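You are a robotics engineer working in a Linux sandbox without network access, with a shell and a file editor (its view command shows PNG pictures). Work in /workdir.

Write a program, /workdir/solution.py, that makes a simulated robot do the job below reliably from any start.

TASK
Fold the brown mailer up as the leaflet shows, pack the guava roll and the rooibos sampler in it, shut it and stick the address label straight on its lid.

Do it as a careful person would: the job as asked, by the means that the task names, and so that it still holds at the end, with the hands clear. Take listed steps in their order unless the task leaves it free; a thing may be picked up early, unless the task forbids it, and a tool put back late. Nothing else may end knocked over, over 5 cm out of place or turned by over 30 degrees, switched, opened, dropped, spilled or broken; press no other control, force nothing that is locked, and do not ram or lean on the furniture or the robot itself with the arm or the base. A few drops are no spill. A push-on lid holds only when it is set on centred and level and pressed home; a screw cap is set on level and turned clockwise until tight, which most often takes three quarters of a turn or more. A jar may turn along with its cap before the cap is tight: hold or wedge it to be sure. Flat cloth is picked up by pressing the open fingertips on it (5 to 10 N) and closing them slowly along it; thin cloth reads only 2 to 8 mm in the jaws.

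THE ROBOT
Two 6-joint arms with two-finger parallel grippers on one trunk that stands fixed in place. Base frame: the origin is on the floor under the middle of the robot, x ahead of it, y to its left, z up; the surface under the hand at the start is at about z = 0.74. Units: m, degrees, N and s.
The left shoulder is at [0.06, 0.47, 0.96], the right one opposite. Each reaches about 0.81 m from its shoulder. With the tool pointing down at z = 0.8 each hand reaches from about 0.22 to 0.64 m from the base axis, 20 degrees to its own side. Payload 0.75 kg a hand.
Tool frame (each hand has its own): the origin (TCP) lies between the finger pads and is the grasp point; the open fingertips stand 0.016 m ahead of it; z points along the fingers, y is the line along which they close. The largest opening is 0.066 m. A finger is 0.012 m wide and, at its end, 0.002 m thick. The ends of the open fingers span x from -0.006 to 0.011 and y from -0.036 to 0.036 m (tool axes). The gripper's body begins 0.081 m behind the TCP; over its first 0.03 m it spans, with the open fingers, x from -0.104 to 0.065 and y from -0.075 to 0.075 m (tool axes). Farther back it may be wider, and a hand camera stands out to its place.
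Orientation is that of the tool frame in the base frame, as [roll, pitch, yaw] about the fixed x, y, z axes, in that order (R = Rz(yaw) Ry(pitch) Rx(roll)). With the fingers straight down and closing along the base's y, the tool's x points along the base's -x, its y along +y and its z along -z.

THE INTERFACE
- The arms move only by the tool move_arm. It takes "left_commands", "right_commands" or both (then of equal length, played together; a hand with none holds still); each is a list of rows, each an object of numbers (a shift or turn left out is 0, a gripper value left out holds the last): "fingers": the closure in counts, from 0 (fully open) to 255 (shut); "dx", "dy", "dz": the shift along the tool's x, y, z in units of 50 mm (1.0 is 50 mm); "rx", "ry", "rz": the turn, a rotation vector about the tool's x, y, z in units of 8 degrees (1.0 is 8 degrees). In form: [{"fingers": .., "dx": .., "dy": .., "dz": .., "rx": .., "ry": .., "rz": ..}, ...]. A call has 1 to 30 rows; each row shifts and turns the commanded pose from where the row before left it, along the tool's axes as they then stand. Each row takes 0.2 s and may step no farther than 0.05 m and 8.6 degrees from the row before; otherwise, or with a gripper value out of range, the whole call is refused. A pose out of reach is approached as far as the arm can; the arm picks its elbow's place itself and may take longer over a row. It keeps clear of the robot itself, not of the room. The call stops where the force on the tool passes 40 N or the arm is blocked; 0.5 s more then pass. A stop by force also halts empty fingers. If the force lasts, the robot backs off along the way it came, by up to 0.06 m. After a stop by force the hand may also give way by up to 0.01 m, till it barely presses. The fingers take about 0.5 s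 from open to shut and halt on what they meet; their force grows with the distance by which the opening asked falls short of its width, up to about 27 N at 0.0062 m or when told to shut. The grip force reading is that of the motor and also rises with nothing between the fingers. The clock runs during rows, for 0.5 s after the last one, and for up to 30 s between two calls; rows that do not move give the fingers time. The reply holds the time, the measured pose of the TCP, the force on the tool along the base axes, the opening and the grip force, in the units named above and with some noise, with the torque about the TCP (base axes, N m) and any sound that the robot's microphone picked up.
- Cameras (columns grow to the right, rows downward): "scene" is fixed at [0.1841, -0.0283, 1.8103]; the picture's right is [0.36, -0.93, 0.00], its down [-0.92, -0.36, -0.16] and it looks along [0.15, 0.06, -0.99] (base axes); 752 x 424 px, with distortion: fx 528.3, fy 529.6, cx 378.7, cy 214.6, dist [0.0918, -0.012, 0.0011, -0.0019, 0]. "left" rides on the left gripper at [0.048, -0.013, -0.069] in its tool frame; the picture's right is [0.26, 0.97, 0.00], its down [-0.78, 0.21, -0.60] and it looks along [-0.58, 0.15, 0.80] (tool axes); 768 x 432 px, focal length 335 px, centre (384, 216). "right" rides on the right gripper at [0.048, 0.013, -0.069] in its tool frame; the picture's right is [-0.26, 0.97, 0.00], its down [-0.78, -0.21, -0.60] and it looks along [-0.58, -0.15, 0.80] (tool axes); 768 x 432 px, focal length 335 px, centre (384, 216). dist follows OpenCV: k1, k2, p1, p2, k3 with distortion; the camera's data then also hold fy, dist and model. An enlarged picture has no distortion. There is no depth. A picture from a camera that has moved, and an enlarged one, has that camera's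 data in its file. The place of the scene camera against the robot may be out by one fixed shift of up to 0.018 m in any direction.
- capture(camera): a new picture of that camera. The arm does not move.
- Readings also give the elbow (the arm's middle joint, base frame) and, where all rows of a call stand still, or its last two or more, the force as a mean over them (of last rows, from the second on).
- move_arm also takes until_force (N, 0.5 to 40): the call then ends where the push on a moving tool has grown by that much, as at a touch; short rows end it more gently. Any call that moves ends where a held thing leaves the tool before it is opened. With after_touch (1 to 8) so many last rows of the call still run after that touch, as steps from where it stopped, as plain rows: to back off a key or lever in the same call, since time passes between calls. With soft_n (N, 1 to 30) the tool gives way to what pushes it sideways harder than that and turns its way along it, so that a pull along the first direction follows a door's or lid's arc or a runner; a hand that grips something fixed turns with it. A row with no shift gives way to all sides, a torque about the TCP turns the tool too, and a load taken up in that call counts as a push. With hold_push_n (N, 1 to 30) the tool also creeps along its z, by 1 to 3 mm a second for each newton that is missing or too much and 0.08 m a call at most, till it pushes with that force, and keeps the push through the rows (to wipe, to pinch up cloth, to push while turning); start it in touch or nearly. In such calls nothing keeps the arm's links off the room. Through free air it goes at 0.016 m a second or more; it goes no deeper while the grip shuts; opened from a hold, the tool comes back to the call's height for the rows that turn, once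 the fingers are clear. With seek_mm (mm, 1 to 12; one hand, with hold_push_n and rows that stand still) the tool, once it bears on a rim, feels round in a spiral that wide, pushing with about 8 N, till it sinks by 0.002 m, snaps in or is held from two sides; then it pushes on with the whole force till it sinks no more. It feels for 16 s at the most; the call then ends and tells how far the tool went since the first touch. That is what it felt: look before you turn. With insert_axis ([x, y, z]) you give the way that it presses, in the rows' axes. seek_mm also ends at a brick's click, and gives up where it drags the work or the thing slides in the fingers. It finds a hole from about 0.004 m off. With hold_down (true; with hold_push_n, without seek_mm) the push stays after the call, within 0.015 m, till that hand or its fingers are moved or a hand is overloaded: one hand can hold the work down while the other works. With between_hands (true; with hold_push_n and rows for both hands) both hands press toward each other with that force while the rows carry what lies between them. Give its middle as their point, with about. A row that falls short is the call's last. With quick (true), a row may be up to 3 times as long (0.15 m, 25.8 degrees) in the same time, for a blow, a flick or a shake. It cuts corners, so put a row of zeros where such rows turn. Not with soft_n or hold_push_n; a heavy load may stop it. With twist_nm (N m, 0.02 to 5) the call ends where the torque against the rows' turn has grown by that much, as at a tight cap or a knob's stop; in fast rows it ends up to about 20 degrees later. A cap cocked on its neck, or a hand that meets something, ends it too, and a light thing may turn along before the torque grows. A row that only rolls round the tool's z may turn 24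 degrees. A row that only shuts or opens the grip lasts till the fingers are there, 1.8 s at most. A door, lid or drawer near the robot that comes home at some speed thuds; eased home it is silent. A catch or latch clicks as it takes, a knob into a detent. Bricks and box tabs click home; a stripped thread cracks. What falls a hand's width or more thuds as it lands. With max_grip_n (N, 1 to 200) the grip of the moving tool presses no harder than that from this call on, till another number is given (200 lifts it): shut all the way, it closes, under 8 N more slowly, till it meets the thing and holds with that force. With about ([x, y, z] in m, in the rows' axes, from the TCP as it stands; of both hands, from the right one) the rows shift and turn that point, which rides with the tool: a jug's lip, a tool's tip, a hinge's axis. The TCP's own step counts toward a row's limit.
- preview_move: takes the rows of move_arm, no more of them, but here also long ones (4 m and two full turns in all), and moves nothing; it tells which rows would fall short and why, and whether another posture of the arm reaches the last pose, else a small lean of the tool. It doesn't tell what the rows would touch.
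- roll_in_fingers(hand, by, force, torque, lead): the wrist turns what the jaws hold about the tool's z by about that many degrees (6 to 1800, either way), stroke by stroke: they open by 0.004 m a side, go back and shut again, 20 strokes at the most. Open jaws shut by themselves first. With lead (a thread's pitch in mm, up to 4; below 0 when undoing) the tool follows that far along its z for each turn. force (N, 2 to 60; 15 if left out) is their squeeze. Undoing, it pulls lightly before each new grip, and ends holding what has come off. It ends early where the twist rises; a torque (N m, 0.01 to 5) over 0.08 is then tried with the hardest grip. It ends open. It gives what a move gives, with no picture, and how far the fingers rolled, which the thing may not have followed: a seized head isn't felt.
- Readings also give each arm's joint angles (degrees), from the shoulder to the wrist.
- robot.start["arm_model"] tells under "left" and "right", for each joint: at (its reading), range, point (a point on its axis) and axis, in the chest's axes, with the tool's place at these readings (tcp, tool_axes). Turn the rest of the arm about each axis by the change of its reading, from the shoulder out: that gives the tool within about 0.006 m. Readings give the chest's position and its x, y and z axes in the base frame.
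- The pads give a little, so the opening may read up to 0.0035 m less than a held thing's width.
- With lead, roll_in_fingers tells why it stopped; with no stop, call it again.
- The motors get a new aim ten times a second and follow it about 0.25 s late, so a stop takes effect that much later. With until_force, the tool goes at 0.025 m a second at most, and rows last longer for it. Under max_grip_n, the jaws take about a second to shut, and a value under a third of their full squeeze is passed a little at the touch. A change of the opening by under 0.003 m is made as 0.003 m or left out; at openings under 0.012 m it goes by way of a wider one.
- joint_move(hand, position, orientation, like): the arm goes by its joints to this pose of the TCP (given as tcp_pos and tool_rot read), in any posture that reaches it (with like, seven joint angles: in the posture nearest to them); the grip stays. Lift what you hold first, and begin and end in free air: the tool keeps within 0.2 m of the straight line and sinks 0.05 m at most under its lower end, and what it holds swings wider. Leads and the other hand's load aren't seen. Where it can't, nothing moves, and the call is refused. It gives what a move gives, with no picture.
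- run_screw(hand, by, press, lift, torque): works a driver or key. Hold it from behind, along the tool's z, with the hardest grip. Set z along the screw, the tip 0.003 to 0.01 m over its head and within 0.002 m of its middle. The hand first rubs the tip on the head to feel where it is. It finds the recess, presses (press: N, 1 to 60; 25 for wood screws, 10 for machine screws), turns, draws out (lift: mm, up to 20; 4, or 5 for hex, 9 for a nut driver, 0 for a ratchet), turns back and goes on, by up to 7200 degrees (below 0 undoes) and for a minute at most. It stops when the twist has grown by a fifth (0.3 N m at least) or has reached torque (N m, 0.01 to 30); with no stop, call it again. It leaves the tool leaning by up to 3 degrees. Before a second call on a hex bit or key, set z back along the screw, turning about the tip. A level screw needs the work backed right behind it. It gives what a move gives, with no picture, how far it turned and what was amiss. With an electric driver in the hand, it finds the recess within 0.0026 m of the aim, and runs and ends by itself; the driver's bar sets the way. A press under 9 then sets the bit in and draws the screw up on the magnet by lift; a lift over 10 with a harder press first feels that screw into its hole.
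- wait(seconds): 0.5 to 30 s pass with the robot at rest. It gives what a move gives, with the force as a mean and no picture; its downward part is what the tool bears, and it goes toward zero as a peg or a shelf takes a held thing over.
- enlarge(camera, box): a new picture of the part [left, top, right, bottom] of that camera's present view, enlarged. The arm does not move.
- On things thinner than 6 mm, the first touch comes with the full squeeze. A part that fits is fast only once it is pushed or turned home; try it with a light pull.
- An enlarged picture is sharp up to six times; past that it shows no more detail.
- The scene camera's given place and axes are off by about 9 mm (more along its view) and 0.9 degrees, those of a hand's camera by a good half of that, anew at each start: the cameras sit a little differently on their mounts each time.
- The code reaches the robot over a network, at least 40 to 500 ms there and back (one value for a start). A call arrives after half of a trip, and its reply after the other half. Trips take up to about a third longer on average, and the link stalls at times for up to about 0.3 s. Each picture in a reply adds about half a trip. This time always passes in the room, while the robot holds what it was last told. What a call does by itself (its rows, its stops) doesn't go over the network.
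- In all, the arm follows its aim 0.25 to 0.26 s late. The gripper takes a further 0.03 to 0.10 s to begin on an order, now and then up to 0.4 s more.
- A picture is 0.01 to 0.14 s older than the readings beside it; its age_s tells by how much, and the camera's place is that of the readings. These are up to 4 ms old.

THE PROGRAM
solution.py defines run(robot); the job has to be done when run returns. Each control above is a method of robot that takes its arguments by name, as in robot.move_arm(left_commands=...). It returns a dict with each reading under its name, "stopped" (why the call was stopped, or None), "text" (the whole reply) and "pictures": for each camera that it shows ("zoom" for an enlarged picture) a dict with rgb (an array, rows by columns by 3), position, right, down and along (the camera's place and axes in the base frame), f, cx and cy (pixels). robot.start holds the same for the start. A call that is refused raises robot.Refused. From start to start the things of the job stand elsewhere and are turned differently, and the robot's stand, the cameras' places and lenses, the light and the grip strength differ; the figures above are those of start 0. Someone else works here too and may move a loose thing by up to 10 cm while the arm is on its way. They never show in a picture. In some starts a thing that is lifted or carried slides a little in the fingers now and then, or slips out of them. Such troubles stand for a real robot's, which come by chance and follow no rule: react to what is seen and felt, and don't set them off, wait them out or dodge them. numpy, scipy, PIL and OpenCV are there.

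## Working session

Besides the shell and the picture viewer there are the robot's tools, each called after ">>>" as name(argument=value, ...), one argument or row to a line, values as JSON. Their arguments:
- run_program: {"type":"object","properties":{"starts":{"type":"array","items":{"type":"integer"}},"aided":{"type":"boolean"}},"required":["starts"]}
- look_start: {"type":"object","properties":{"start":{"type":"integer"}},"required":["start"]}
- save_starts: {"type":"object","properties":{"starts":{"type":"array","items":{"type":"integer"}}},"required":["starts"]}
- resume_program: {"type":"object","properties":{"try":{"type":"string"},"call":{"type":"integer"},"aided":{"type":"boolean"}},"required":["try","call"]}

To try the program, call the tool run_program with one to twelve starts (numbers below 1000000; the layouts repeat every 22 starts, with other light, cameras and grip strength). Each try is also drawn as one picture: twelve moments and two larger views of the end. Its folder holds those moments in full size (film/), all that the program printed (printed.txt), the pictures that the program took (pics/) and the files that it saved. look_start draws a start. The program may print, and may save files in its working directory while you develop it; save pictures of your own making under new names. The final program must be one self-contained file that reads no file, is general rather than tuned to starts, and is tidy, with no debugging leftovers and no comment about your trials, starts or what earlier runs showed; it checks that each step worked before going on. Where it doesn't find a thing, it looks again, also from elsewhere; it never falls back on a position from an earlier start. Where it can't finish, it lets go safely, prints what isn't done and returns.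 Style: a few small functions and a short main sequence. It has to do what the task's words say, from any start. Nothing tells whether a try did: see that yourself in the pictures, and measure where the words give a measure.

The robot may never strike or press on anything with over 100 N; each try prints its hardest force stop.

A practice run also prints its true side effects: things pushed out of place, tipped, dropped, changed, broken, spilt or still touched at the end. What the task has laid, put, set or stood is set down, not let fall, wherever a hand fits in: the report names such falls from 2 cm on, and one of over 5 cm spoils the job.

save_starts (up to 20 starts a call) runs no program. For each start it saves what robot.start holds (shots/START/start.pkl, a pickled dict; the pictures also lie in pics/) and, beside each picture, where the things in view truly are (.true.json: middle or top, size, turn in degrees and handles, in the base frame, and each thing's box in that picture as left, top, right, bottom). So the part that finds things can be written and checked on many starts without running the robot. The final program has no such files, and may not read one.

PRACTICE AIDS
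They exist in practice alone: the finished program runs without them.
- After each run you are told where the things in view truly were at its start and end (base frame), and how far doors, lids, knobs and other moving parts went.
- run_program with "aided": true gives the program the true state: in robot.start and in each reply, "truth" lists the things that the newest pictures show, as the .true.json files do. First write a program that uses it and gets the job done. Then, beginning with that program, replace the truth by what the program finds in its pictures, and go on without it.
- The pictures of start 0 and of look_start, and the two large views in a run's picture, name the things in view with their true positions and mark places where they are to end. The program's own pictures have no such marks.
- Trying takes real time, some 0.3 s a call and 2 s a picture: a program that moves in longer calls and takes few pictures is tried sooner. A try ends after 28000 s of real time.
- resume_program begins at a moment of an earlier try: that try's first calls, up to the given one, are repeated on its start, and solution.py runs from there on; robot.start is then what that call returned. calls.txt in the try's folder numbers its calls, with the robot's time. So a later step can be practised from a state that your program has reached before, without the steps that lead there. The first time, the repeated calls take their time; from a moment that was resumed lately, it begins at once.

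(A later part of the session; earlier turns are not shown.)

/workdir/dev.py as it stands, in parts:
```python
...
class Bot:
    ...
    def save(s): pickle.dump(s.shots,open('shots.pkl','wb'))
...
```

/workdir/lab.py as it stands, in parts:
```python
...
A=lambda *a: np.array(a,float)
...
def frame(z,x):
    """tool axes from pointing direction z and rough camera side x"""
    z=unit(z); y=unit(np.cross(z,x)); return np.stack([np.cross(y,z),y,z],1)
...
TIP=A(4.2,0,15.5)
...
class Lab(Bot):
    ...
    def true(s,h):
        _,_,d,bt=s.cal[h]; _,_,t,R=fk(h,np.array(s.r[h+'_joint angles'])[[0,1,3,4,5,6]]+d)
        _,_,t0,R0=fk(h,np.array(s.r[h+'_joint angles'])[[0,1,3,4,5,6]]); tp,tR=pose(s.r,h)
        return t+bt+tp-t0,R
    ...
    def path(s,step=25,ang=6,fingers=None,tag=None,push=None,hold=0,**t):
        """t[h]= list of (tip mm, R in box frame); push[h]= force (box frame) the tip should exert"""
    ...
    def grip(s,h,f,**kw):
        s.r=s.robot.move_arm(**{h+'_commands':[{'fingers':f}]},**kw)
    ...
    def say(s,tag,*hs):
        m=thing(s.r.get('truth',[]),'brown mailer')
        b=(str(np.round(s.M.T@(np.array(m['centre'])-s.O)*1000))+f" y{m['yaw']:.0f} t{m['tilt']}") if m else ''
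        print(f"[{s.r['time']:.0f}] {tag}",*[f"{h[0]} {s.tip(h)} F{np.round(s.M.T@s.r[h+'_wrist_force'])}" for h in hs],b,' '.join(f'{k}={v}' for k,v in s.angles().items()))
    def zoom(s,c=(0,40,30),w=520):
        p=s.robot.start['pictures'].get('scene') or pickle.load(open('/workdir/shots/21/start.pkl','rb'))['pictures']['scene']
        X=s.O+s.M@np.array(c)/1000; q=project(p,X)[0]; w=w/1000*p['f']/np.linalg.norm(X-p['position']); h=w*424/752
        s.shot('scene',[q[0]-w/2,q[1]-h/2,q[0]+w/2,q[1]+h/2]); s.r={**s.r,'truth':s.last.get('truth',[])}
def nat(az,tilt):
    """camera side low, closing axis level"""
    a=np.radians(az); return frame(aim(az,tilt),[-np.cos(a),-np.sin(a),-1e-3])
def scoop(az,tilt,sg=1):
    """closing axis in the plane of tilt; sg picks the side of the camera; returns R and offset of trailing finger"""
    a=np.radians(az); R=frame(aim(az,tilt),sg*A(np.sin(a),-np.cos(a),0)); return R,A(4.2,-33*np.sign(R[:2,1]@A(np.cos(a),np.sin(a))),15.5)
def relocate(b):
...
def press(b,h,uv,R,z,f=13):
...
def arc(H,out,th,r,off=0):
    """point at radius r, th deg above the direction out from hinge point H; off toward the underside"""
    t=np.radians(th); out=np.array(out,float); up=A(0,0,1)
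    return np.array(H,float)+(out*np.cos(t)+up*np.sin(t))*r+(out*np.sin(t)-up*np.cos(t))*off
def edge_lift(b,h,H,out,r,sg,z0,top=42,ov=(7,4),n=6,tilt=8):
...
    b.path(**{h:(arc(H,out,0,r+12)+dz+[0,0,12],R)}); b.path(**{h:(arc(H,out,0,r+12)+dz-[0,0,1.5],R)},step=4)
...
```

>>> run_program(
  starts=[21],
  aided=true,
)

```text
start 21: the program ran to its end; ended at 118 s after 90 calls; force stops 0; side effects: none; picture: runs/028_start21/film.png
truly, at the start (base frame, m): brown mailer middle [0.325, -0.013, 0.741], turned -91.0 degrees; guava roll middle [0.374, 0.287, 0.748], turned 177.0 degrees; brown mailer inside top [0.329, -0.013, 0.743], turned -91.0 degrees; rooibos sampler middle [0.407, 0.42, 0.749], turned 110.0 degrees; address label middle [0.282, -0.319, 0.815], turned -119.0 degrees; brown mailer right outer wall middle [0.322, -0.136, 0.741], turned to -0.0 degrees (shut 90.0, open 0.0); brown mailer back wall middle [0.411, -0.015, 0.741], turned to -0.0 degrees (shut 90.0, open 0.0); brown mailer right back ear middle [0.407, -0.13, 0.741], turned to 0.0 degrees (shut 90.0, open 0.0); brown mailer right wall top middle [0.322, -0.169, 0.741], turned to 0.0 degrees (shut 90.0, open 0.0); brown mailer front wall middle [0.239, -0.011, 0.741], turned to 0.0 degrees (shut 90.0, open 0.0); brown mailer right front ear middle [0.238, -0.126, 0.741], turned to -0.0 degrees (shut 90.0, open 0.0); brown mailer right inner wall middle [0.321, -0.201, 0.741], turned to 0.0 degrees (shut 90.0, open 0.0); brown mailer right lid wing middle [0.494, -0.12, 0.741], turned to 0.0 degrees (shut 90.0, open 0.0); brown mailer lid middle [0.496, -0.017, 0.741], turned to -0.0 degrees (shut 90.0, open 0.0); brown mailer left outer wall middle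 [0.328, 0.11, 0.741], turned to -0.0 degrees (shut 90.0, open 0.0); brown mailer left back ear middle [0.412, 0.1, 0.741], turned to 0.0 degrees (shut 90.0, open 0.0)
truly, at the end (base frame, m): brown mailer middle [0.316, -0.011, 0.742], turned -91.0 degrees; guava roll middle [0.374, 0.287, 0.748], turned 177.0 degrees; brown mailer inside top [0.32, -0.011, 0.743], turned -91.0 degrees; rooibos sampler middle [0.407, 0.42, 0.749], turned 110.0 degrees; address label middle [0.282, -0.319, 0.815], turned -119.0 degrees; brown mailer back wall middle [0.402, -0.013, 0.742], turned to 0.0 degrees (shut 90.0, open 0.0); brown mailer right back ear middle [0.398, -0.127, 0.747], turned to 11.6 degrees (shut 90.0, open 0.0); brown mailer right outer wall middle [0.313, -0.134, 0.742], turned to 0.0 degrees (shut 90.0, open 0.0); brown mailer right wall top middle [0.313, -0.167, 0.742], turned to -0.0 degrees (shut 90.0, open 0.0); brown mailer front wall middle [0.23, -0.009, 0.742], turned to 0.0 degrees (shut 90.0, open 0.0); brown mailer lid middle [0.486, -0.015, 0.742], turned to -0.0 degrees (shut 90.0, open 0.0); brown mailer right lid wing middle [0.485, -0.118, 0.745], turned to 9.8 degrees (shut 90.0, open 0.0); brown mailer right front ear middle [0.229, -0.124, 0.745], turned to 8.8 degrees (shut 90.0, open 0.0); brown mailer right inner wall middle [0.312, -0.199, 0.742], turned to -0.0 degrees (shut 90.0, open 0.0); brown mailer left back ear middle [0.403, 0.102, 0.745], turned to 7.7 degrees (shut 90.0, open 0.0); brown mailer left outer wall middle [0.319, 0.112, 0.742], turned to 0.1 degrees (shut 90.0, open 0.0)
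truly, parts that move: brown mailer right outer wall turns from 90 (shut) to 0 (open) degrees: -0 at the start, -0 to 0.1 on the way, 0 at the end; brown mailer back wall turns from 90 (shut) to 0 (open) degrees: -0 at the start, -0 to -0 on the way, 0 at the end; brown mailer right back ear turns from 90 (shut) to 0 (open) degrees: 0 at the start, 0 to 33.1 on the way, 11.6 at the end; brown mailer right wall top turns from 90 (shut) to 0 (open) degrees: 0 at the start, 0 to 0 on the way, -0 at the end; brown mailer front wall turns from 90 (shut) to 0 (open) degrees: 0 at the start, 0 to 0 on the way, 0 at the end; brown mailer right front ear turns from 90 (shut) to 0 (open) degrees: -0 at the start, -0 to 25.5 on the way, 8.8 at the end; brown mailer right inner wall turns from 90 (shut) to 0 (open) degrees: 0 at the start, 0 to 0 on the way, -0 at the end; brown mailer right lid wing turns from 90 (shut) to 0 (open) degrees: 0 at the start, 0 to 30.5 on the way, 9.8 at the end
left (-82.3, 185) edge -2.6 lift r -1.9 th 19 {'LLidG': 17} -> {'LLidG': 2}
left (-90, 82) edge -1.6 lift r -1.6 th 27 {'LbE': 25, 'LLidG': 2} -> {'LbE': 8, 'LLidG': 2}
left (-90, -82) edge -1.1 lift r -0.3 th 23 {'LfE': 21, 'LbE': 8} -> {'LfE': 6, 'LbE': 8}
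left (-159.2, 0) edge -2.1 lift r -1.1 th 27 {'LiW': 12, 'LWT': 12, 'LbE': 8, 'LfE': 6} -> {'LbE': 8, 'LfE': 6}
right (82.3, 185) edge -1.5 lift r -1.3 th 31 {'RLidG': 30, 'LLidG': 2, 'LbE': 8} -> {'RLidG': 10, 'LLidG': 2, 'LbE': 8}
right (90, 82) edge -3.7 lift r -2.3 th 35 {'RbE': 33, 'RLidG': 10, 'LbE': 8} -> {'RbE': 12, 'LbE': 8, 'RLidG': 10}
right (90, -82) edge -2.5 lift r -1.7 th 27 {'RfE': 26, 'LfE': 6, 'RbE': 12, 'LbE': 8} -> {'RfE': 9, 'LfE': 6, 'LbE': 8, 'RbE': 12}
right (45, -56.6) edge -19.3 lift r 51.5 th 72 {'RbE': 12, 'RfE': 9, 'RLidG': 10, 'LbE': 8} -> {'RbE': 12, 'RfE': 9, 'RLidG': 10, 'LbE': 8}
```

```bash
cd /workdir
sed -i 's/top=42,ov=(7,4),n=6/top=50,ov=(14,9),n=6/' lab.py
cat > solution.py <<'E'
import sys; sys.path.insert(0,'/workdir')
from lab import *
def wing_pose(wall,lam,gam,s=70,d=25):
    w,l,g=np.radians([wall,lam,gam]); es=A(0,np.cos(l),np.sin(l)); n=A(0,-np.sin(l),np.cos(l)); dd=A(-np.cos(g),0,0)+n*np.sin(g)
    return A(-82.3,56.6+59*np.cos(w),1.5+59*np.sin(w))+es*s+dd*d, frame(-dd,-es)
def run(robot):
    b=Lab(robot,pickle.load(open('/workdir/cal21.pkl','rb')))
    RH=nat(130,25); b.grip('right',255)
    R1=nat(150,30); b.path(right=([20,185,100],R1),left=([-145,180,100],scoop(0,8,1)[0]))
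    b.zoom((-50,100,40),450)
    press(b,'right',(20,185),R1,4.5); relocate(b)
    edge_lift(b,'left',(-82.3,185),A(-1,0,0),50,1,1.5)
    R,b.off['left']=scoop(0,52,1); H=A(-82.3,185,1.5); o=A(-1,0,0)
    b.path(left=[(arc(H,o,15,68),R),(arc(H,o,4,62),R)],fingers=0)
    b.path(left=(arc(H,o,2,42),R),step=6,tag='under')
    b.path(left=[(arc(H,o,t,r),R) for t,r in((15,40),(28,36),(36,24))],step=6,tag='up')
    b.zoom((-50,100,40),450)
    b.off['left']=TIP
    p,R=wing_pose(0,0,38); b.path(left=(p,R),fingers=255,step=11,hold=2,tag='pinch'); print(b.r['left_opening'])
    if b.r['left_opening']<.001: return
    b.path(right=[([20,185,30],R1),([20,-30,30],RH)]); press(b,'right',(20,-30),RH,4); relocate(b)
    for w,l,g in((15,15,35),(35,30,30),(60,50,25),(90,70,10),(120,85,0),(140,90,0),(155,95,0),(165,100,0)):
        b.path(left=wing_pose(w,l,g),tag=f'{w} {l} {g}',step=12); 
        if w in(90,165): b.zoom((-50,60,40),450); print(b.r['left_opening'])
    b.r=robot.wait(seconds=8); b.say('wait')
    b.path(left=[wing_pose(w,l,0) for w,l in((140,90),(115,80),(90,60))],tag='back')
    b.grip('left',150); p,R=wing_pose(90,60,0,d=80); b.path(left=(p,R),tag='out',hold=3)
    b.zoom((-50,60,40),450)
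    b.save()
E
```

```text
(no output)
```

>>> run_program(
  starts=[21],
  aided=true,
)

```text
start 21: the program ran to its end; ended at 54 s after 35 calls; force stops 0; side effects: parcel is still touched; picture: runs/029_start21/film.png
truly, at the start (base frame, m): brown mailer middle [0.325, -0.013, 0.741], turned -91.0 degrees; guava roll middle [0.374, 0.287, 0.748], turned 177.0 degrees; brown mailer inside top [0.329, -0.013, 0.743], turned -91.0 degrees; rooibos sampler middle [0.407, 0.42, 0.749], turned 110.0 degrees; address label middle [0.282, -0.319, 0.815], turned -119.0 degrees; brown mailer right outer wall middle [0.322, -0.136, 0.741], turned to -0.0 degrees (shut 90.0, open 0.0); brown mailer back wall middle [0.411, -0.015, 0.741], turned to -0.0 degrees (shut 90.0, open 0.0); brown mailer right back ear middle [0.407, -0.13, 0.741], turned to 0.0 degrees (shut 90.0, open 0.0); brown mailer right wall top middle [0.322, -0.169, 0.741], turned to 0.0 degrees (shut 90.0, open 0.0); brown mailer front wall middle [0.239, -0.011, 0.741], turned to 0.0 degrees (shut 90.0, open 0.0); brown mailer right front ear middle [0.238, -0.126, 0.741], turned to -0.0 degrees (shut 90.0, open 0.0); brown mailer right inner wall middle [0.321, -0.201, 0.741], turned to 0.0 degrees (shut 90.0, open 0.0); brown mailer right lid wing middle [0.494, -0.12, 0.741], turned to 0.0 degrees (shut 90.0, open 0.0); brown mailer lid middle [0.496, -0.017, 0.741], turned to -0.0 degrees (shut 90.0, open 0.0); brown mailer left outer wall middle [0.328, 0.11, 0.741], turned to -0.0 degrees (shut 90.0, open 0.0); brown mailer left back ear middle [0.412, 0.1, 0.741], turned to 0.0 degrees (shut 90.0, open 0.0)
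truly, at the end (base frame, m): brown mailer middle [0.329, -0.014, 0.741], turned -94.0 degrees; guava roll middle [0.374, 0.287, 0.748], turned 177.0 degrees; rooibos sampler middle [0.407, 0.42, 0.749], turned 110.0 degrees; address label middle [0.282, -0.319, 0.815], turned -119.0 degrees; brown mailer front wall middle [0.244, -0.008, 0.742], turned to 1.3 degrees (shut 90.0, open 0.0); brown mailer left lid wing middle [0.446, 0.08, 0.844], turned to 19.9 degrees (shut 90.0, open 0.0); brown mailer right front ear middle [0.236, -0.122, 0.742], turned to 0.1 degrees (shut 90.0, open 0.0); brown mailer right outer wall middle [0.32, -0.137, 0.742], turned to 0.4 degrees (shut 90.0, open 0.0); brown mailer back wall middle [0.401, -0.02, 0.767], turned to 59.0 degrees (shut 90.0, open 0.0); brown mailer left back ear middle [0.409, 0.095, 0.766], turned to 0.0 degrees (shut 90.0, open 0.0); brown mailer right wall top middle [0.317, -0.17, 0.742], turned to -0.0 degrees (shut 90.0, open 0.0); brown mailer right back ear middle [0.391, -0.134, 0.766], turned to 0.0 degrees (shut 90.0, open 0.0); brown mailer left front ear middle [0.254, 0.107, 0.742], turned to 0.0 degrees (shut 90.0, open 0.0); brown mailer left outer wall middle [0.339, 0.108, 0.742], turned to 0.1 degrees (shut 90.0, open 0.0); brown mailer left inner wall middle [0.344, 0.173, 0.742], turned to -0.0 degrees (shut 90.0, open 0.0); brown mailer left wall top middle [0.341, 0.141, 0.742], turned to -0.0 degrees (shut 90.0, open 0.0)
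truly, parts that move: brown mailer right outer wall turns from 90 (shut) to 0 (open) degrees: -0 at the start, -0 to 0.4 on the way, 0.4 at the end; brown mailer back wall turns from 90 (shut) to 0 (open) degrees: -0 at the start, -0 to 109.3 on the way, 59 at the end; brown mailer right back ear turns from 90 (shut) to 0 (open) degrees: 0 at the start, 0 to 0 on the way, 0 at the end; brown mailer right wall top turns from 90 (shut) to 0 (open) degrees: 0 at the start, 0 to 0 on the way, -0 at the end; brown mailer front wall turns from 90 (shut) to 0 (open) degrees: 0 at the start, 0 to 1.3 on the way, 1.3 at the end; brown mailer right front ear turns from 90 (shut) to 0 (open) degrees: -0 at the start, -0 to 0.1 on the way, 0.1 at the end; brown mailer right inner wall turns from 90 (shut) to 0 (open) degrees: 0 at the start, 0 to 0 on the way, 0 at the end; brown mailer right lid wing turns from 90 (shut) to 0 (open) degrees: 0 at the start, 0 to 0 on the way, 0 at the end
edge -2.3 lift r -3.8 th 44 {'LLidG': 8} -> {'LLidG': 8}
[19] under l [-125.1  186.2    3.1] F[ -7. -14.   6.] [-1.  1.  2.] y-92 t0 LLidG=8
[21] up l [-106.8  186.5   12.3] F[ -9. -15.   4.] [-1.  1.  2.] y-92 t0 LLidG=29
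[23] pinch l [-104.5  190.    22.1] F[-4. -0. 10.] [-1.  2.  2.] y-93 t0 LLidG=38
0.0019
[30] 15 15 35 l [-106.2  180.8   43.5] F[  4.  17. -11.] [1. 1. 1.] y-94 t0 LLidG=36 bW=7 Lid=4
[32] 35 30 30 l [-108.1  163.1   76.2] F[  4.  17. -11.] [1. 1. 2.] y-94 t0 LLidG=32 bW=24 Lid=6
[34] 60 50 25 l [-110.2  127.1  110.7] F[  4.  15. -10.] [1. 1. 2.] y-94 t0 LLidG=28 bW=50 Lid=2
[35] 90 70 10 l [-113.4   86.2  127.2] F[-1.  7.  5.] [1. 1. 1.] y-94 t0 LLidG=14 fW=1 bW=74 Lid=-1
0.0022
[37] 120 85 0 l [-114.7   50.8  129.7] F[-7.  8. 10.] [1. 1. 1.] y-94 t0 LLidG=5 fW=1 bW=94 Lid=-4
[38] 140 90 0 l [-115.1   31.7  127.2] F[-13.   6.  18.] [1. 1. 1.] y-94 t0 LLidG=5 fW=1 bW=105 Lid=-8
[39] 155 95 0 l [-114.8   23.2  124.8] F[-13.   8.  27.] [1. 1. 1.] y-94 t0 LLidG=8 fW=1 bW=109 Lid=-10
[40] 165 100 0 l [-114.5   21.   124.2] F[-15.   7.  30.] [1. 1. 1.] y-94 t0 LLidG=11 fW=1 bW=109 Lid=-9
0.0024
[49] wait [1. 1. 1.] y-94 t0 LLidG=12 fW=1 bW=109 Lid=-9
[51] back l [-112.5  102.5  121.8] F[-5. -8.  4.] [1. 1. 2.] y-94 t0 LLidG=4 fW=1 bW=76 Lid=-12 Tuck=-1
[54] out l [-161.8   94.6  122.3] F[  3.  11. -10.] [1. 1. 1.] y-94 t0 fW=1 LLidG=20 bW=59
```

```bash
cd /workdir
cat > solution.py <<'E'
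import sys; sys.path.insert(0,'/workdir')
from lab import *
def run(robot):
    b=Lab(robot,pickle.load(open('/workdir/cal21.pkl','rb')))
    for x,f in(([0,0,-1],0),([0,-1,0],0),([0,0,-1],255)):
        R=frame([1,0,0],x); b.path(left=([-20,-20,150],R),right=([330,-50,280],nat(180,0)),fingers=f,hold=3)
        b.zoom((-130,-20,150),400); b.shots[-1]['true']=b.true('left')
    b.save()
E
```

```text
(no output)
```

>>> run_program(
  starts=[21],
  aided=true,
)

```text
start 21: the program ran to its end; ended at 15 s after 6 calls; force stops 0; side effects: none; picture: runs/030_start21/film.png
truly, at the start (base frame, m): brown mailer middle [0.325, -0.013, 0.741], turned -91.0 degrees; guava roll middle [0.374, 0.287, 0.748], turned 177.0 degrees; brown mailer inside top [0.329, -0.013, 0.743], turned -91.0 degrees; rooibos sampler middle [0.407, 0.42, 0.749], turned 110.0 degrees; address label middle [0.282, -0.319, 0.815], turned -119.0 degrees; brown mailer right outer wall middle [0.322, -0.136, 0.741], turned to -0.0 degrees (shut 90.0, open 0.0); brown mailer back wall middle [0.411, -0.015, 0.741], turned to -0.0 degrees (shut 90.0, open 0.0); brown mailer right back ear middle [0.407, -0.13, 0.741], turned to 0.0 degrees (shut 90.0, open 0.0); brown mailer right wall top middle [0.322, -0.169, 0.741], turned to 0.0 degrees (shut 90.0, open 0.0); brown mailer front wall middle [0.239, -0.011, 0.741], turned to 0.0 degrees (shut 90.0, open 0.0); brown mailer right front ear middle [0.238, -0.126, 0.741], turned to -0.0 degrees (shut 90.0, open 0.0); brown mailer right inner wall middle [0.321, -0.201, 0.741], turned to 0.0 degrees (shut 90.0, open 0.0); brown mailer right lid wing middle [0.494, -0.12, 0.741], turned to 0.0 degrees (shut 90.0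, open 0.0); brown mailer lid middle [0.496, -0.017, 0.741], turned to -0.0 degrees (shut 90.0, open 0.0); brown mailer left outer wall middle [0.328, 0.11, 0.741], turned to -0.0 degrees (shut 90.0, open 0.0); brown mailer left back ear middle [0.412, 0.1, 0.741], turned to 0.0 degrees (shut 90.0, open 0.0)
truly, at the end (base frame, m): brown mailer middle [0.325, -0.013, 0.741], turned -91.0 degrees; guava roll middle [0.374, 0.287, 0.748], turned 177.0 degrees; brown mailer inside top [0.329, -0.013, 0.743], turned -91.0 degrees; rooibos sampler middle [0.407, 0.42, 0.749], turned 110.0 degrees; address label middle [0.282, -0.319, 0.815], turned -119.0 degrees; brown mailer front wall middle [0.239, -0.011, 0.741], turned to 0.0 degrees (shut 90.0, open 0.0); brown mailer left outer wall middle [0.328, 0.11, 0.741], turned to -0.0 degrees (shut 90.0, open 0.0); brown mailer left front ear middle [0.243, 0.104, 0.741], turned to -0.0 degrees (shut 90.0, open 0.0); brown mailer back wall middle [0.411, -0.015, 0.741], turned to -0.0 degrees (shut 90.0, open 0.0); brown mailer left wall top middle [0.329, 0.143, 0.741], turned to 0.0 degrees (shut 90.0, open 0.0); brown mailer left back ear middle [0.412, 0.1, 0.741], turned to 0.0 degrees (shut 90.0, open 0.0); brown mailer left inner wall middle [0.329, 0.175, 0.741], turned to 0.0 degrees (shut 90.0, open 0.0); brown mailer right outer wall middle [0.322, -0.136, 0.741], turned to -0.0 degrees (shut 90.0, open 0.0); brown mailer right front ear middle [0.238, -0.126, 0.741], turned to -0.0 degrees (shut 90.0, open 0.0); brown mailer right back ear middle [0.407, -0.13, 0.741], turned to 0.0 degrees (shut 90.0, open 0.0); brown mailer right wall top middle [0.322, -0.169, 0.741], turned to 0.0 degrees (shut 90.0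, open 0.0)
truly, parts that move: brown mailer right outer wall turns from 90 (shut) to 0 (open) degrees: -0 at the start, -0 to -0 on the way, -0 at the end; brown mailer back wall turns from 90 (shut) to 0 (open) degrees: -0 at the start, -0 to -0 on the way, -0 at the end; brown mailer right back ear turns from 90 (shut) to 0 (open) degrees: 0 at the start, 0 to 0 on the way, 0 at the end; brown mailer right wall top turns from 90 (shut) to 0 (open) degrees: 0 at the start, 0 to 0 on the way, 0 at the end; brown mailer front wall turns from 90 (shut) to 0 (open) degrees: 0 at the start, 0 to 0 on the way, 0 at the end; brown mailer right front ear turns from 90 (shut) to 0 (open) degrees: -0 at the start, -0 to -0 on the way, -0 at the end; brown mailer right inner wall turns from 90 (shut) to 0 (open) degrees: 0 at the start, 0 to 0 on the way, 0 at the end; brown mailer right lid wing turns from 90 (shut) to 0 (open) degrees: 0 at the start, 0 to 0 on the way, 0 at the end
```

```bash
cd /workdir; ls; wc -l *.py
```

```text
__pycache__
an1.py
an2.py
cal21.pkl
calib1.py
calib2.py
calib3.py
dev.py
lab.py
model.py
mont.py
pics
plot.py
runs
shots
solution.py
start0
v
   13 an1.py
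   13 an2.py
   26 calib1.py
   44 calib2.py
   26 calib3.py
   53 dev.py
  121 lab.py
   68 model.py
   15 mont.py
   14 plot.py
    8 solution.py
  401 total
```

```bash
cd /workdir; cat lab.py dev.py
```

```text
from dev import *
from model import ik
from calib2 import fk,grav
from calib1 import true_pose
np.set_printoptions(suppress=True,linewidth=200,precision=1)
A=lambda *a: np.array(a,float)
def unit(v): v=np.array(v,float); return v/np.linalg.norm(v)
def qik(h,p,R):
    k=ik(h,p,R)
    if k is None: raise ValueError(('reach',h,p))
    q=k[0].copy(); sg=1 if h=='right' else -1
    q[[0,3,5]]*=sg; return q
def frame(z,x):
    """tool axes from pointing direction z and rough camera side x"""
    z=unit(z); y=unit(np.cross(z,x)); return np.stack([np.cross(y,z),y,z],1)
def aim(az,tilt):
    """direction tilted from straight down toward azimuth az (0=+u, 90=+v)"""
    a,t=np.radians([az,tilt]); return A(np.cos(a)*np.sin(t),np.sin(a)*np.sin(t),-np.cos(t))
TIP=A(4.2,0,15.5)
def lag(h,q,d):
    g=grav(h,q); return A(0,.72-.18*g[1],0 if h=='left' else -.23,1.5*g[3],0,0)+A(.18,.47+.095*g[1],.47,.2,.28,.2)*d
KP=A(160,250,350,68,50,10)
SHORT={'right':'R','left':'L','front':'f','back':'b','outer':'o','inner':'i','wall':'W','ear':'E','top':'T','lid':'Lid','wing':'G','tuck':'Tuck','flap':''}
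class Lab(Bot):
    def __init__(s,robot,cal,box=None):
        super().__init__(robot); s.cal=cal
        c,yaw=box or true_pose(robot.start['truth']); s.O=A(c[0],c[1],0.74); s.M=rot([0,0,1],yaw); s.off={h:TIP for h in cal}; s.des={}; s.dirn={h:np.zeros(6) for h in cal}
    def true(s,h):
        _,_,d,bt=s.cal[h]; _,_,t,R=fk(h,np.array(s.r[h+'_joint angles'])[[0,1,3,4,5,6]]+d)
        _,_,t0,R0=fk(h,np.array(s.r[h+'_joint angles'])[[0,1,3,4,5,6]]); tp,tR=pose(s.r,h)
        return t+bt+tp-t0,R
    def tip(s,h,off=None):
        t,R=s.true(h); return s.M.T@(t+R@(s.off[h] if off is None else off)/1000-s.O)*1000
    def joints(s,h,p,R):
        R=s.M@R; t=s.O+s.M@np.array(p,float)/1000-R@s.off[h]/1000
        return qik(h,t-s.cal[h][3],R)-s.cal[h][2]
    def qread(s,h): return qik(h,*pose(s.r,h))
    def path(s,step=25,ang=6,fingers=None,tag=None,push=None,hold=0,**t):
        """t[h]= list of (tip mm, R in box frame); push[h]= force (box frame) the tip should exert"""
        kw={k:t.pop(k) for k in list(t) if k not in('left','right')}
        t={h:(v if isinstance(v,list) else [v]) for h,v in t.items()}
        push=push or {}
        cur={h:(s.des[h][0]+s.des[h][1]@(s.off[h]-s.des[h][2]),s.des[h][1]) if h in s.des else (s.tip(h),s.M.T@s.true(h)[1]) for h in t}
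        Q={h:[s.joints(h,*cur[h])] for h in t}
        for i in range(max(map(len,t.values()))):
            nx={h:t[h][min(i,len(t[h])-1)][:2] for h in t}; nx={h:(np.array(p,float),R) for h,(p,R) in nx.items()}
            n=max(nrows(*cur[h],*nx[h],step,ang) for h in t)
            for h in t:
                rv=Rot.from_matrix(cur[h][1].T@nx[h][1]).as_rotvec()
                Q[h]+=[s.joints(h,cur[h][0]+(nx[h][0]-cur[h][0])*k/n,cur[h][1]@Rot.from_rotvec(rv*k/n).as_matrix()) for k in range(1,n+1)]
            cur=nx
        R={h:[] for h in t}
        for i in range(1,len(Q[h])):
            nx={}
            for h in t:
                q=Q[h][i]; s.dirn[h]=np.clip(s.dirn[h]+(q-Q[h][i-1])/0.15,-1,1); e=lag(h,q,s.dirn[h])
                if h in push:
                    pts,ax,tc,Rt=fk(h,q); tau=np.cross(ax,tc+Rt@s.off[h]/1000-pts)@(s.M@np.array(push[h],float))
                    s.dirn[h]=A(0,np.sign(tau[1]),0,0,0,0); e=lag(h,q,s.dirn[h])+np.degrees(tau/KP)
                nx[h]=fk(h,q+e)[2:]
            n=max(nrows(*s.cmd[h],*nx[h],0.049,8.5) for h in t)
            for h in t: R[h]+=rows(*s.cmd[h],*nx[h],n); s.cmd[h]=nx[h]
        for h in t: R[h]+=[{} for _ in range(hold)]; s.des[h]=(*cur[h],s.off[h])
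        if fingers is not None:
            for h in R: R[h][0]['fingers']=fingers
        for k in range(0,len(R[h]),30):
            s.r=s.robot.move_arm(**{h+'_commands':R[h][k:k+30] for h in R},**kw)
            if s.r['stopped']:
                print('STOP',s.r['stopped'])
                if 'passed its limit' in s.r['stopped'] or 'blocked' in s.r['stopped']: s.say('abort',*t); s.zoom(); s.save(); raise SystemExit
                for h in t: s.cmd[h]=pose(s.r,h); del s.des[h]
                break
        if tag is not None: s.say(tag,*t)
    def grip(s,h,f,**kw):
        s.r=s.robot.move_arm(**{h+'_commands':[{'fingers':f}]},**kw)
    def angles(s):
        o={}
        for t in s.r.get('truth',[]):
            if 'now' in t and t['name'].startswith('brown') and abs(t['now'])>0.4: o[''.join(SHORT[w] for w in t['name'].split()[2:])]=round(t['now'])
        return o
    def say(s,tag,*hs):
        m=thing(s.r.get('truth',[]),'brown mailer')
        b=(str(np.round(s.M.T@(np.array(m['centre'])-s.O)*1000))+f" y{m['yaw']:.0f} t{m['tilt']}") if m else ''
        print(f"[{s.r['time']:.0f}] {tag}",*[f"{h[0]} {s.tip(h)} F{np.round(s.M.T@s.r[h+'_wrist_force'])}" for h in hs],b,' '.join(f'{k}={v}' for k,v in s.angles().items()))
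    def zoom(s,c=(0,40,30),w=520):
        p=s.robot.start['pictures'].get('scene') or pickle.load(open('/workdir/shots/21/start.pkl','rb'))['pictures']['scene']
        X=s.O+s.M@np.array(c)/1000; q=project(p,X)[0]; w=w/1000*p['f']/np.linalg.norm(X-p['position']); h=w*424/752
        s.shot('scene',[q[0]-w/2,q[1]-h/2,q[0]+w/2,q[1]+h/2]); s.r={**s.r,'truth':s.last.get('truth',[])}
def nat(az,tilt):
    """camera side low, closing axis level"""
    a=np.radians(az); return frame(aim(az,tilt),[-np.cos(a),-np.sin(a),-1e-3])
def scoop(az,tilt,sg=1):
    """closing axis in the plane of tilt; sg picks the side of the camera; returns R and offset of trailing finger"""
    a=np.radians(az); R=frame(aim(az,tilt),sg*A(np.sin(a),-np.cos(a),0)); return R,A(4.2,-33*np.sign(R[:2,1]@A(np.cos(a),np.sin(a))),15.5)
def relocate(b):
    m=thing(b.r['truth'],'brown mailer'); 
    P=[];Q=[]
    ref={'':(0,0),' left outer wall':(-123,0),' right outer wall':(123,0),' front wall':(0,-86.1),' back wall':(0,86.1),' lid':(0,170.6)}
    yaw=m['yaw']; c=np.array(m['centre'])
    zs=[]
    for k,v in ref.items():
        t=thing(b.r['truth'],'brown mailer'+k)
        if k and t and 'pivot' in t and k!=' lid':
            d=np.array(t['centre'][:2])-c[:2]; zs.append((d@[1,1j])*np.conj(complex(*v)))
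    if zs: yaw=np.degrees(np.angle(sum(zs)))
    O=A(c[0],c[1],0.74); M=rot([0,0,1],yaw)
    for h in b.des:
        p,R,o=b.des[h]; b.des[h]=(M.T@(b.M@p+(b.O-O)*1000),M.T@b.M@R,o)
    b.O,b.M=O,M
def press(b,h,uv,R,z,f=13):
    b.path(**{h:([*uv,z+8],R)}); b.path(**{h:([*uv,z+1],R)},step=3); b.path(**{h:([*uv,z],R)},push={h:[0,0,-f]})
def arc(H,out,th,r,off=0):
    """point at radius r, th deg above the direction out from hinge point H; off toward the underside"""
    t=np.radians(th); out=np.array(out,float); up=A(0,0,1)
    return np.array(H,float)+(out*np.cos(t)+up*np.sin(t))*r+(out*np.sin(t)-up*np.cos(t))*off
def edge_lift(b,h,H,out,r,sg,z0,top=50,ov=(14,9),n=6,tilt=8):
    az=np.degrees(np.arctan2(-out[1],-out[0])); R,b.off[h]=scoop(az,tilt,sg); H=A(*H,0); dz=A(0,0,z0)
    b.path(**{h:(arc(H,out,0,r+12)+dz+[0,0,12],R)}); b.path(**{h:(arc(H,out,0,r+12)+dz-[0,0,1.5],R)},step=4)
    b.path(**{h:(arc(H,out,0,r-ov[0])+dz-[0,0,1.5],R)},step=6); e=(b.tip(h)-H)@out-r
    b.path(**{h:[(arc(H,out,t,r-np.interp(t,[0,top],ov))+dz,R) for t in np.linspace(0,top,n+1)[1:]]}); t=b.tip(h)-H; a=b.angles()
    b.path(**{h:(arc(H,out,top*.7,r+18),R)}); print('edge %.1f'%e,'lift r %.1f th %.0f'%(np.hypot(t@out,t[2])-r,np.degrees(np.arctan2(t[2],t@out))),a,'->',b.angles())
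import numpy as np, pickle, time, cv2
from scipy.spatial.transform import Rotation as Rot
DOWN=np.diag([-1.,1,-1])
def rot(axis,deg): 
    a=np.array(axis,float); return Rot.from_rotvec(a/np.linalg.norm(a)*np.radians(deg)).as_matrix()
def pose(r,h):
    return np.array(r[h+'_tcp_pos']), Rot.from_euler('xyz',r[h+'_tool_rot'],degrees=True).as_matrix()
def rows(p0,R0,p1,R1,n):
    rv=Rot.from_matrix(R0.T@R1).as_rotvec()
    out=[];R=R0
    for i in range(n):
        d=R.T@(p1-p0)/n/0.05; w=np.degrees(rv)/n/8
        out.append(dict(dx=d[0],dy=d[1],dz=d[2],rx=w[0],ry=w[1],rz=w[2]))
        R=R@Rot.from_rotvec(rv/n).as_matrix()
    return out
def nrows(p0,R0,p1,R1,step,ang):
    return int(max(1,np.ceil(np.linalg.norm(p1-p0)/step),np.ceil(np.degrees(Rot.from_matrix(R0.T@R1).magnitude())/ang)))
class Bot:
    def __init__(s,robot):
        s.robot=robot; s.r=robot.start; s.cmd={h:pose(s.r,h) for h in('left','right')}; s.shots=[]
    def go(s,step=0.04,ang=8,fingers=None,**t):
        kw={k:t.pop(k) for k in list(t) if k not in('left','right')}
        n=max(nrows(*s.cmd[h],np.array(t[h][0]),t[h][1],step,ang) for h in t)
        R={h:rows(*s.cmd[h],np.array(t[h][0]),t[h][1],n) for h in t}
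        if fingers is not None:
            for h in R: R[h][0]['fingers']=fingers
        for k in range(0,n,30):
            s.r=s.robot.move_arm(**{h+'_commands':R[h][k:k+30] for h in R},**kw)
            if s.r['stopped']: print('STOP',s.r['stopped']); break
        for h in t: s.cmd[h]=(np.array(t[h][0],float),t[h][1])
        return s.r
    def shot(s,cam,box=None,tag=''):
        r=s.robot.capture(camera=cam) if box is None else s.robot.enlarge(camera=cam,box=[int(b) for b in box])
        p=r['pictures'][cam if box is None else 'zoom']
        s.shots.append(dict(cam=cam,box=box,tag=tag,pic=p,r={k:v for k,v in s.r.items() if k not in('pictures','text')},truth=r.get('truth')))
        s.last=r
        return p
    def save(s): pickle.dump(s.shots,open('shots.pkl','wb'))
def project(p,X):
    d=np.atleast_2d(X)-p['position']; x=d@p['right']/(d@p['along']); y=d@p['down']/(d@p['along'])
    if 'dist' in p:
        k1,k2,p1,p2,k3=p['dist']; r2=x*x+y*y; f=1+k1*r2+k2*r2**2+k3*r2**3
        x,y=x*f+2*p1*x*y+p2*(r2+2*x*x),y*f+p1*(r2+2*y*y)+2*p2*x*y
    return np.stack([p['cx']+p['f']*x,p['cy']+p.get('fy',p['f'])*y],-1)
def rect(p,O,a,b,ar,br,res):
    A,B=np.meshgrid(np.arange(ar[0],ar[1],res),np.arange(br[1],br[0],-res))
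    X=O+A[...,None]*a+B[...,None]*b
    uv=project(p,X.reshape(-1,3)).reshape(*A.shape,2).astype(np.float32)
    return cv2.remap(p['rgb'],uv[...,0],uv[...,1],cv2.INTER_LINEAR)
def thing(tr,n):
    tr=tr['things'] if isinstance(tr,dict) else tr
    for t in tr:
        if t['name']==n: return t
```

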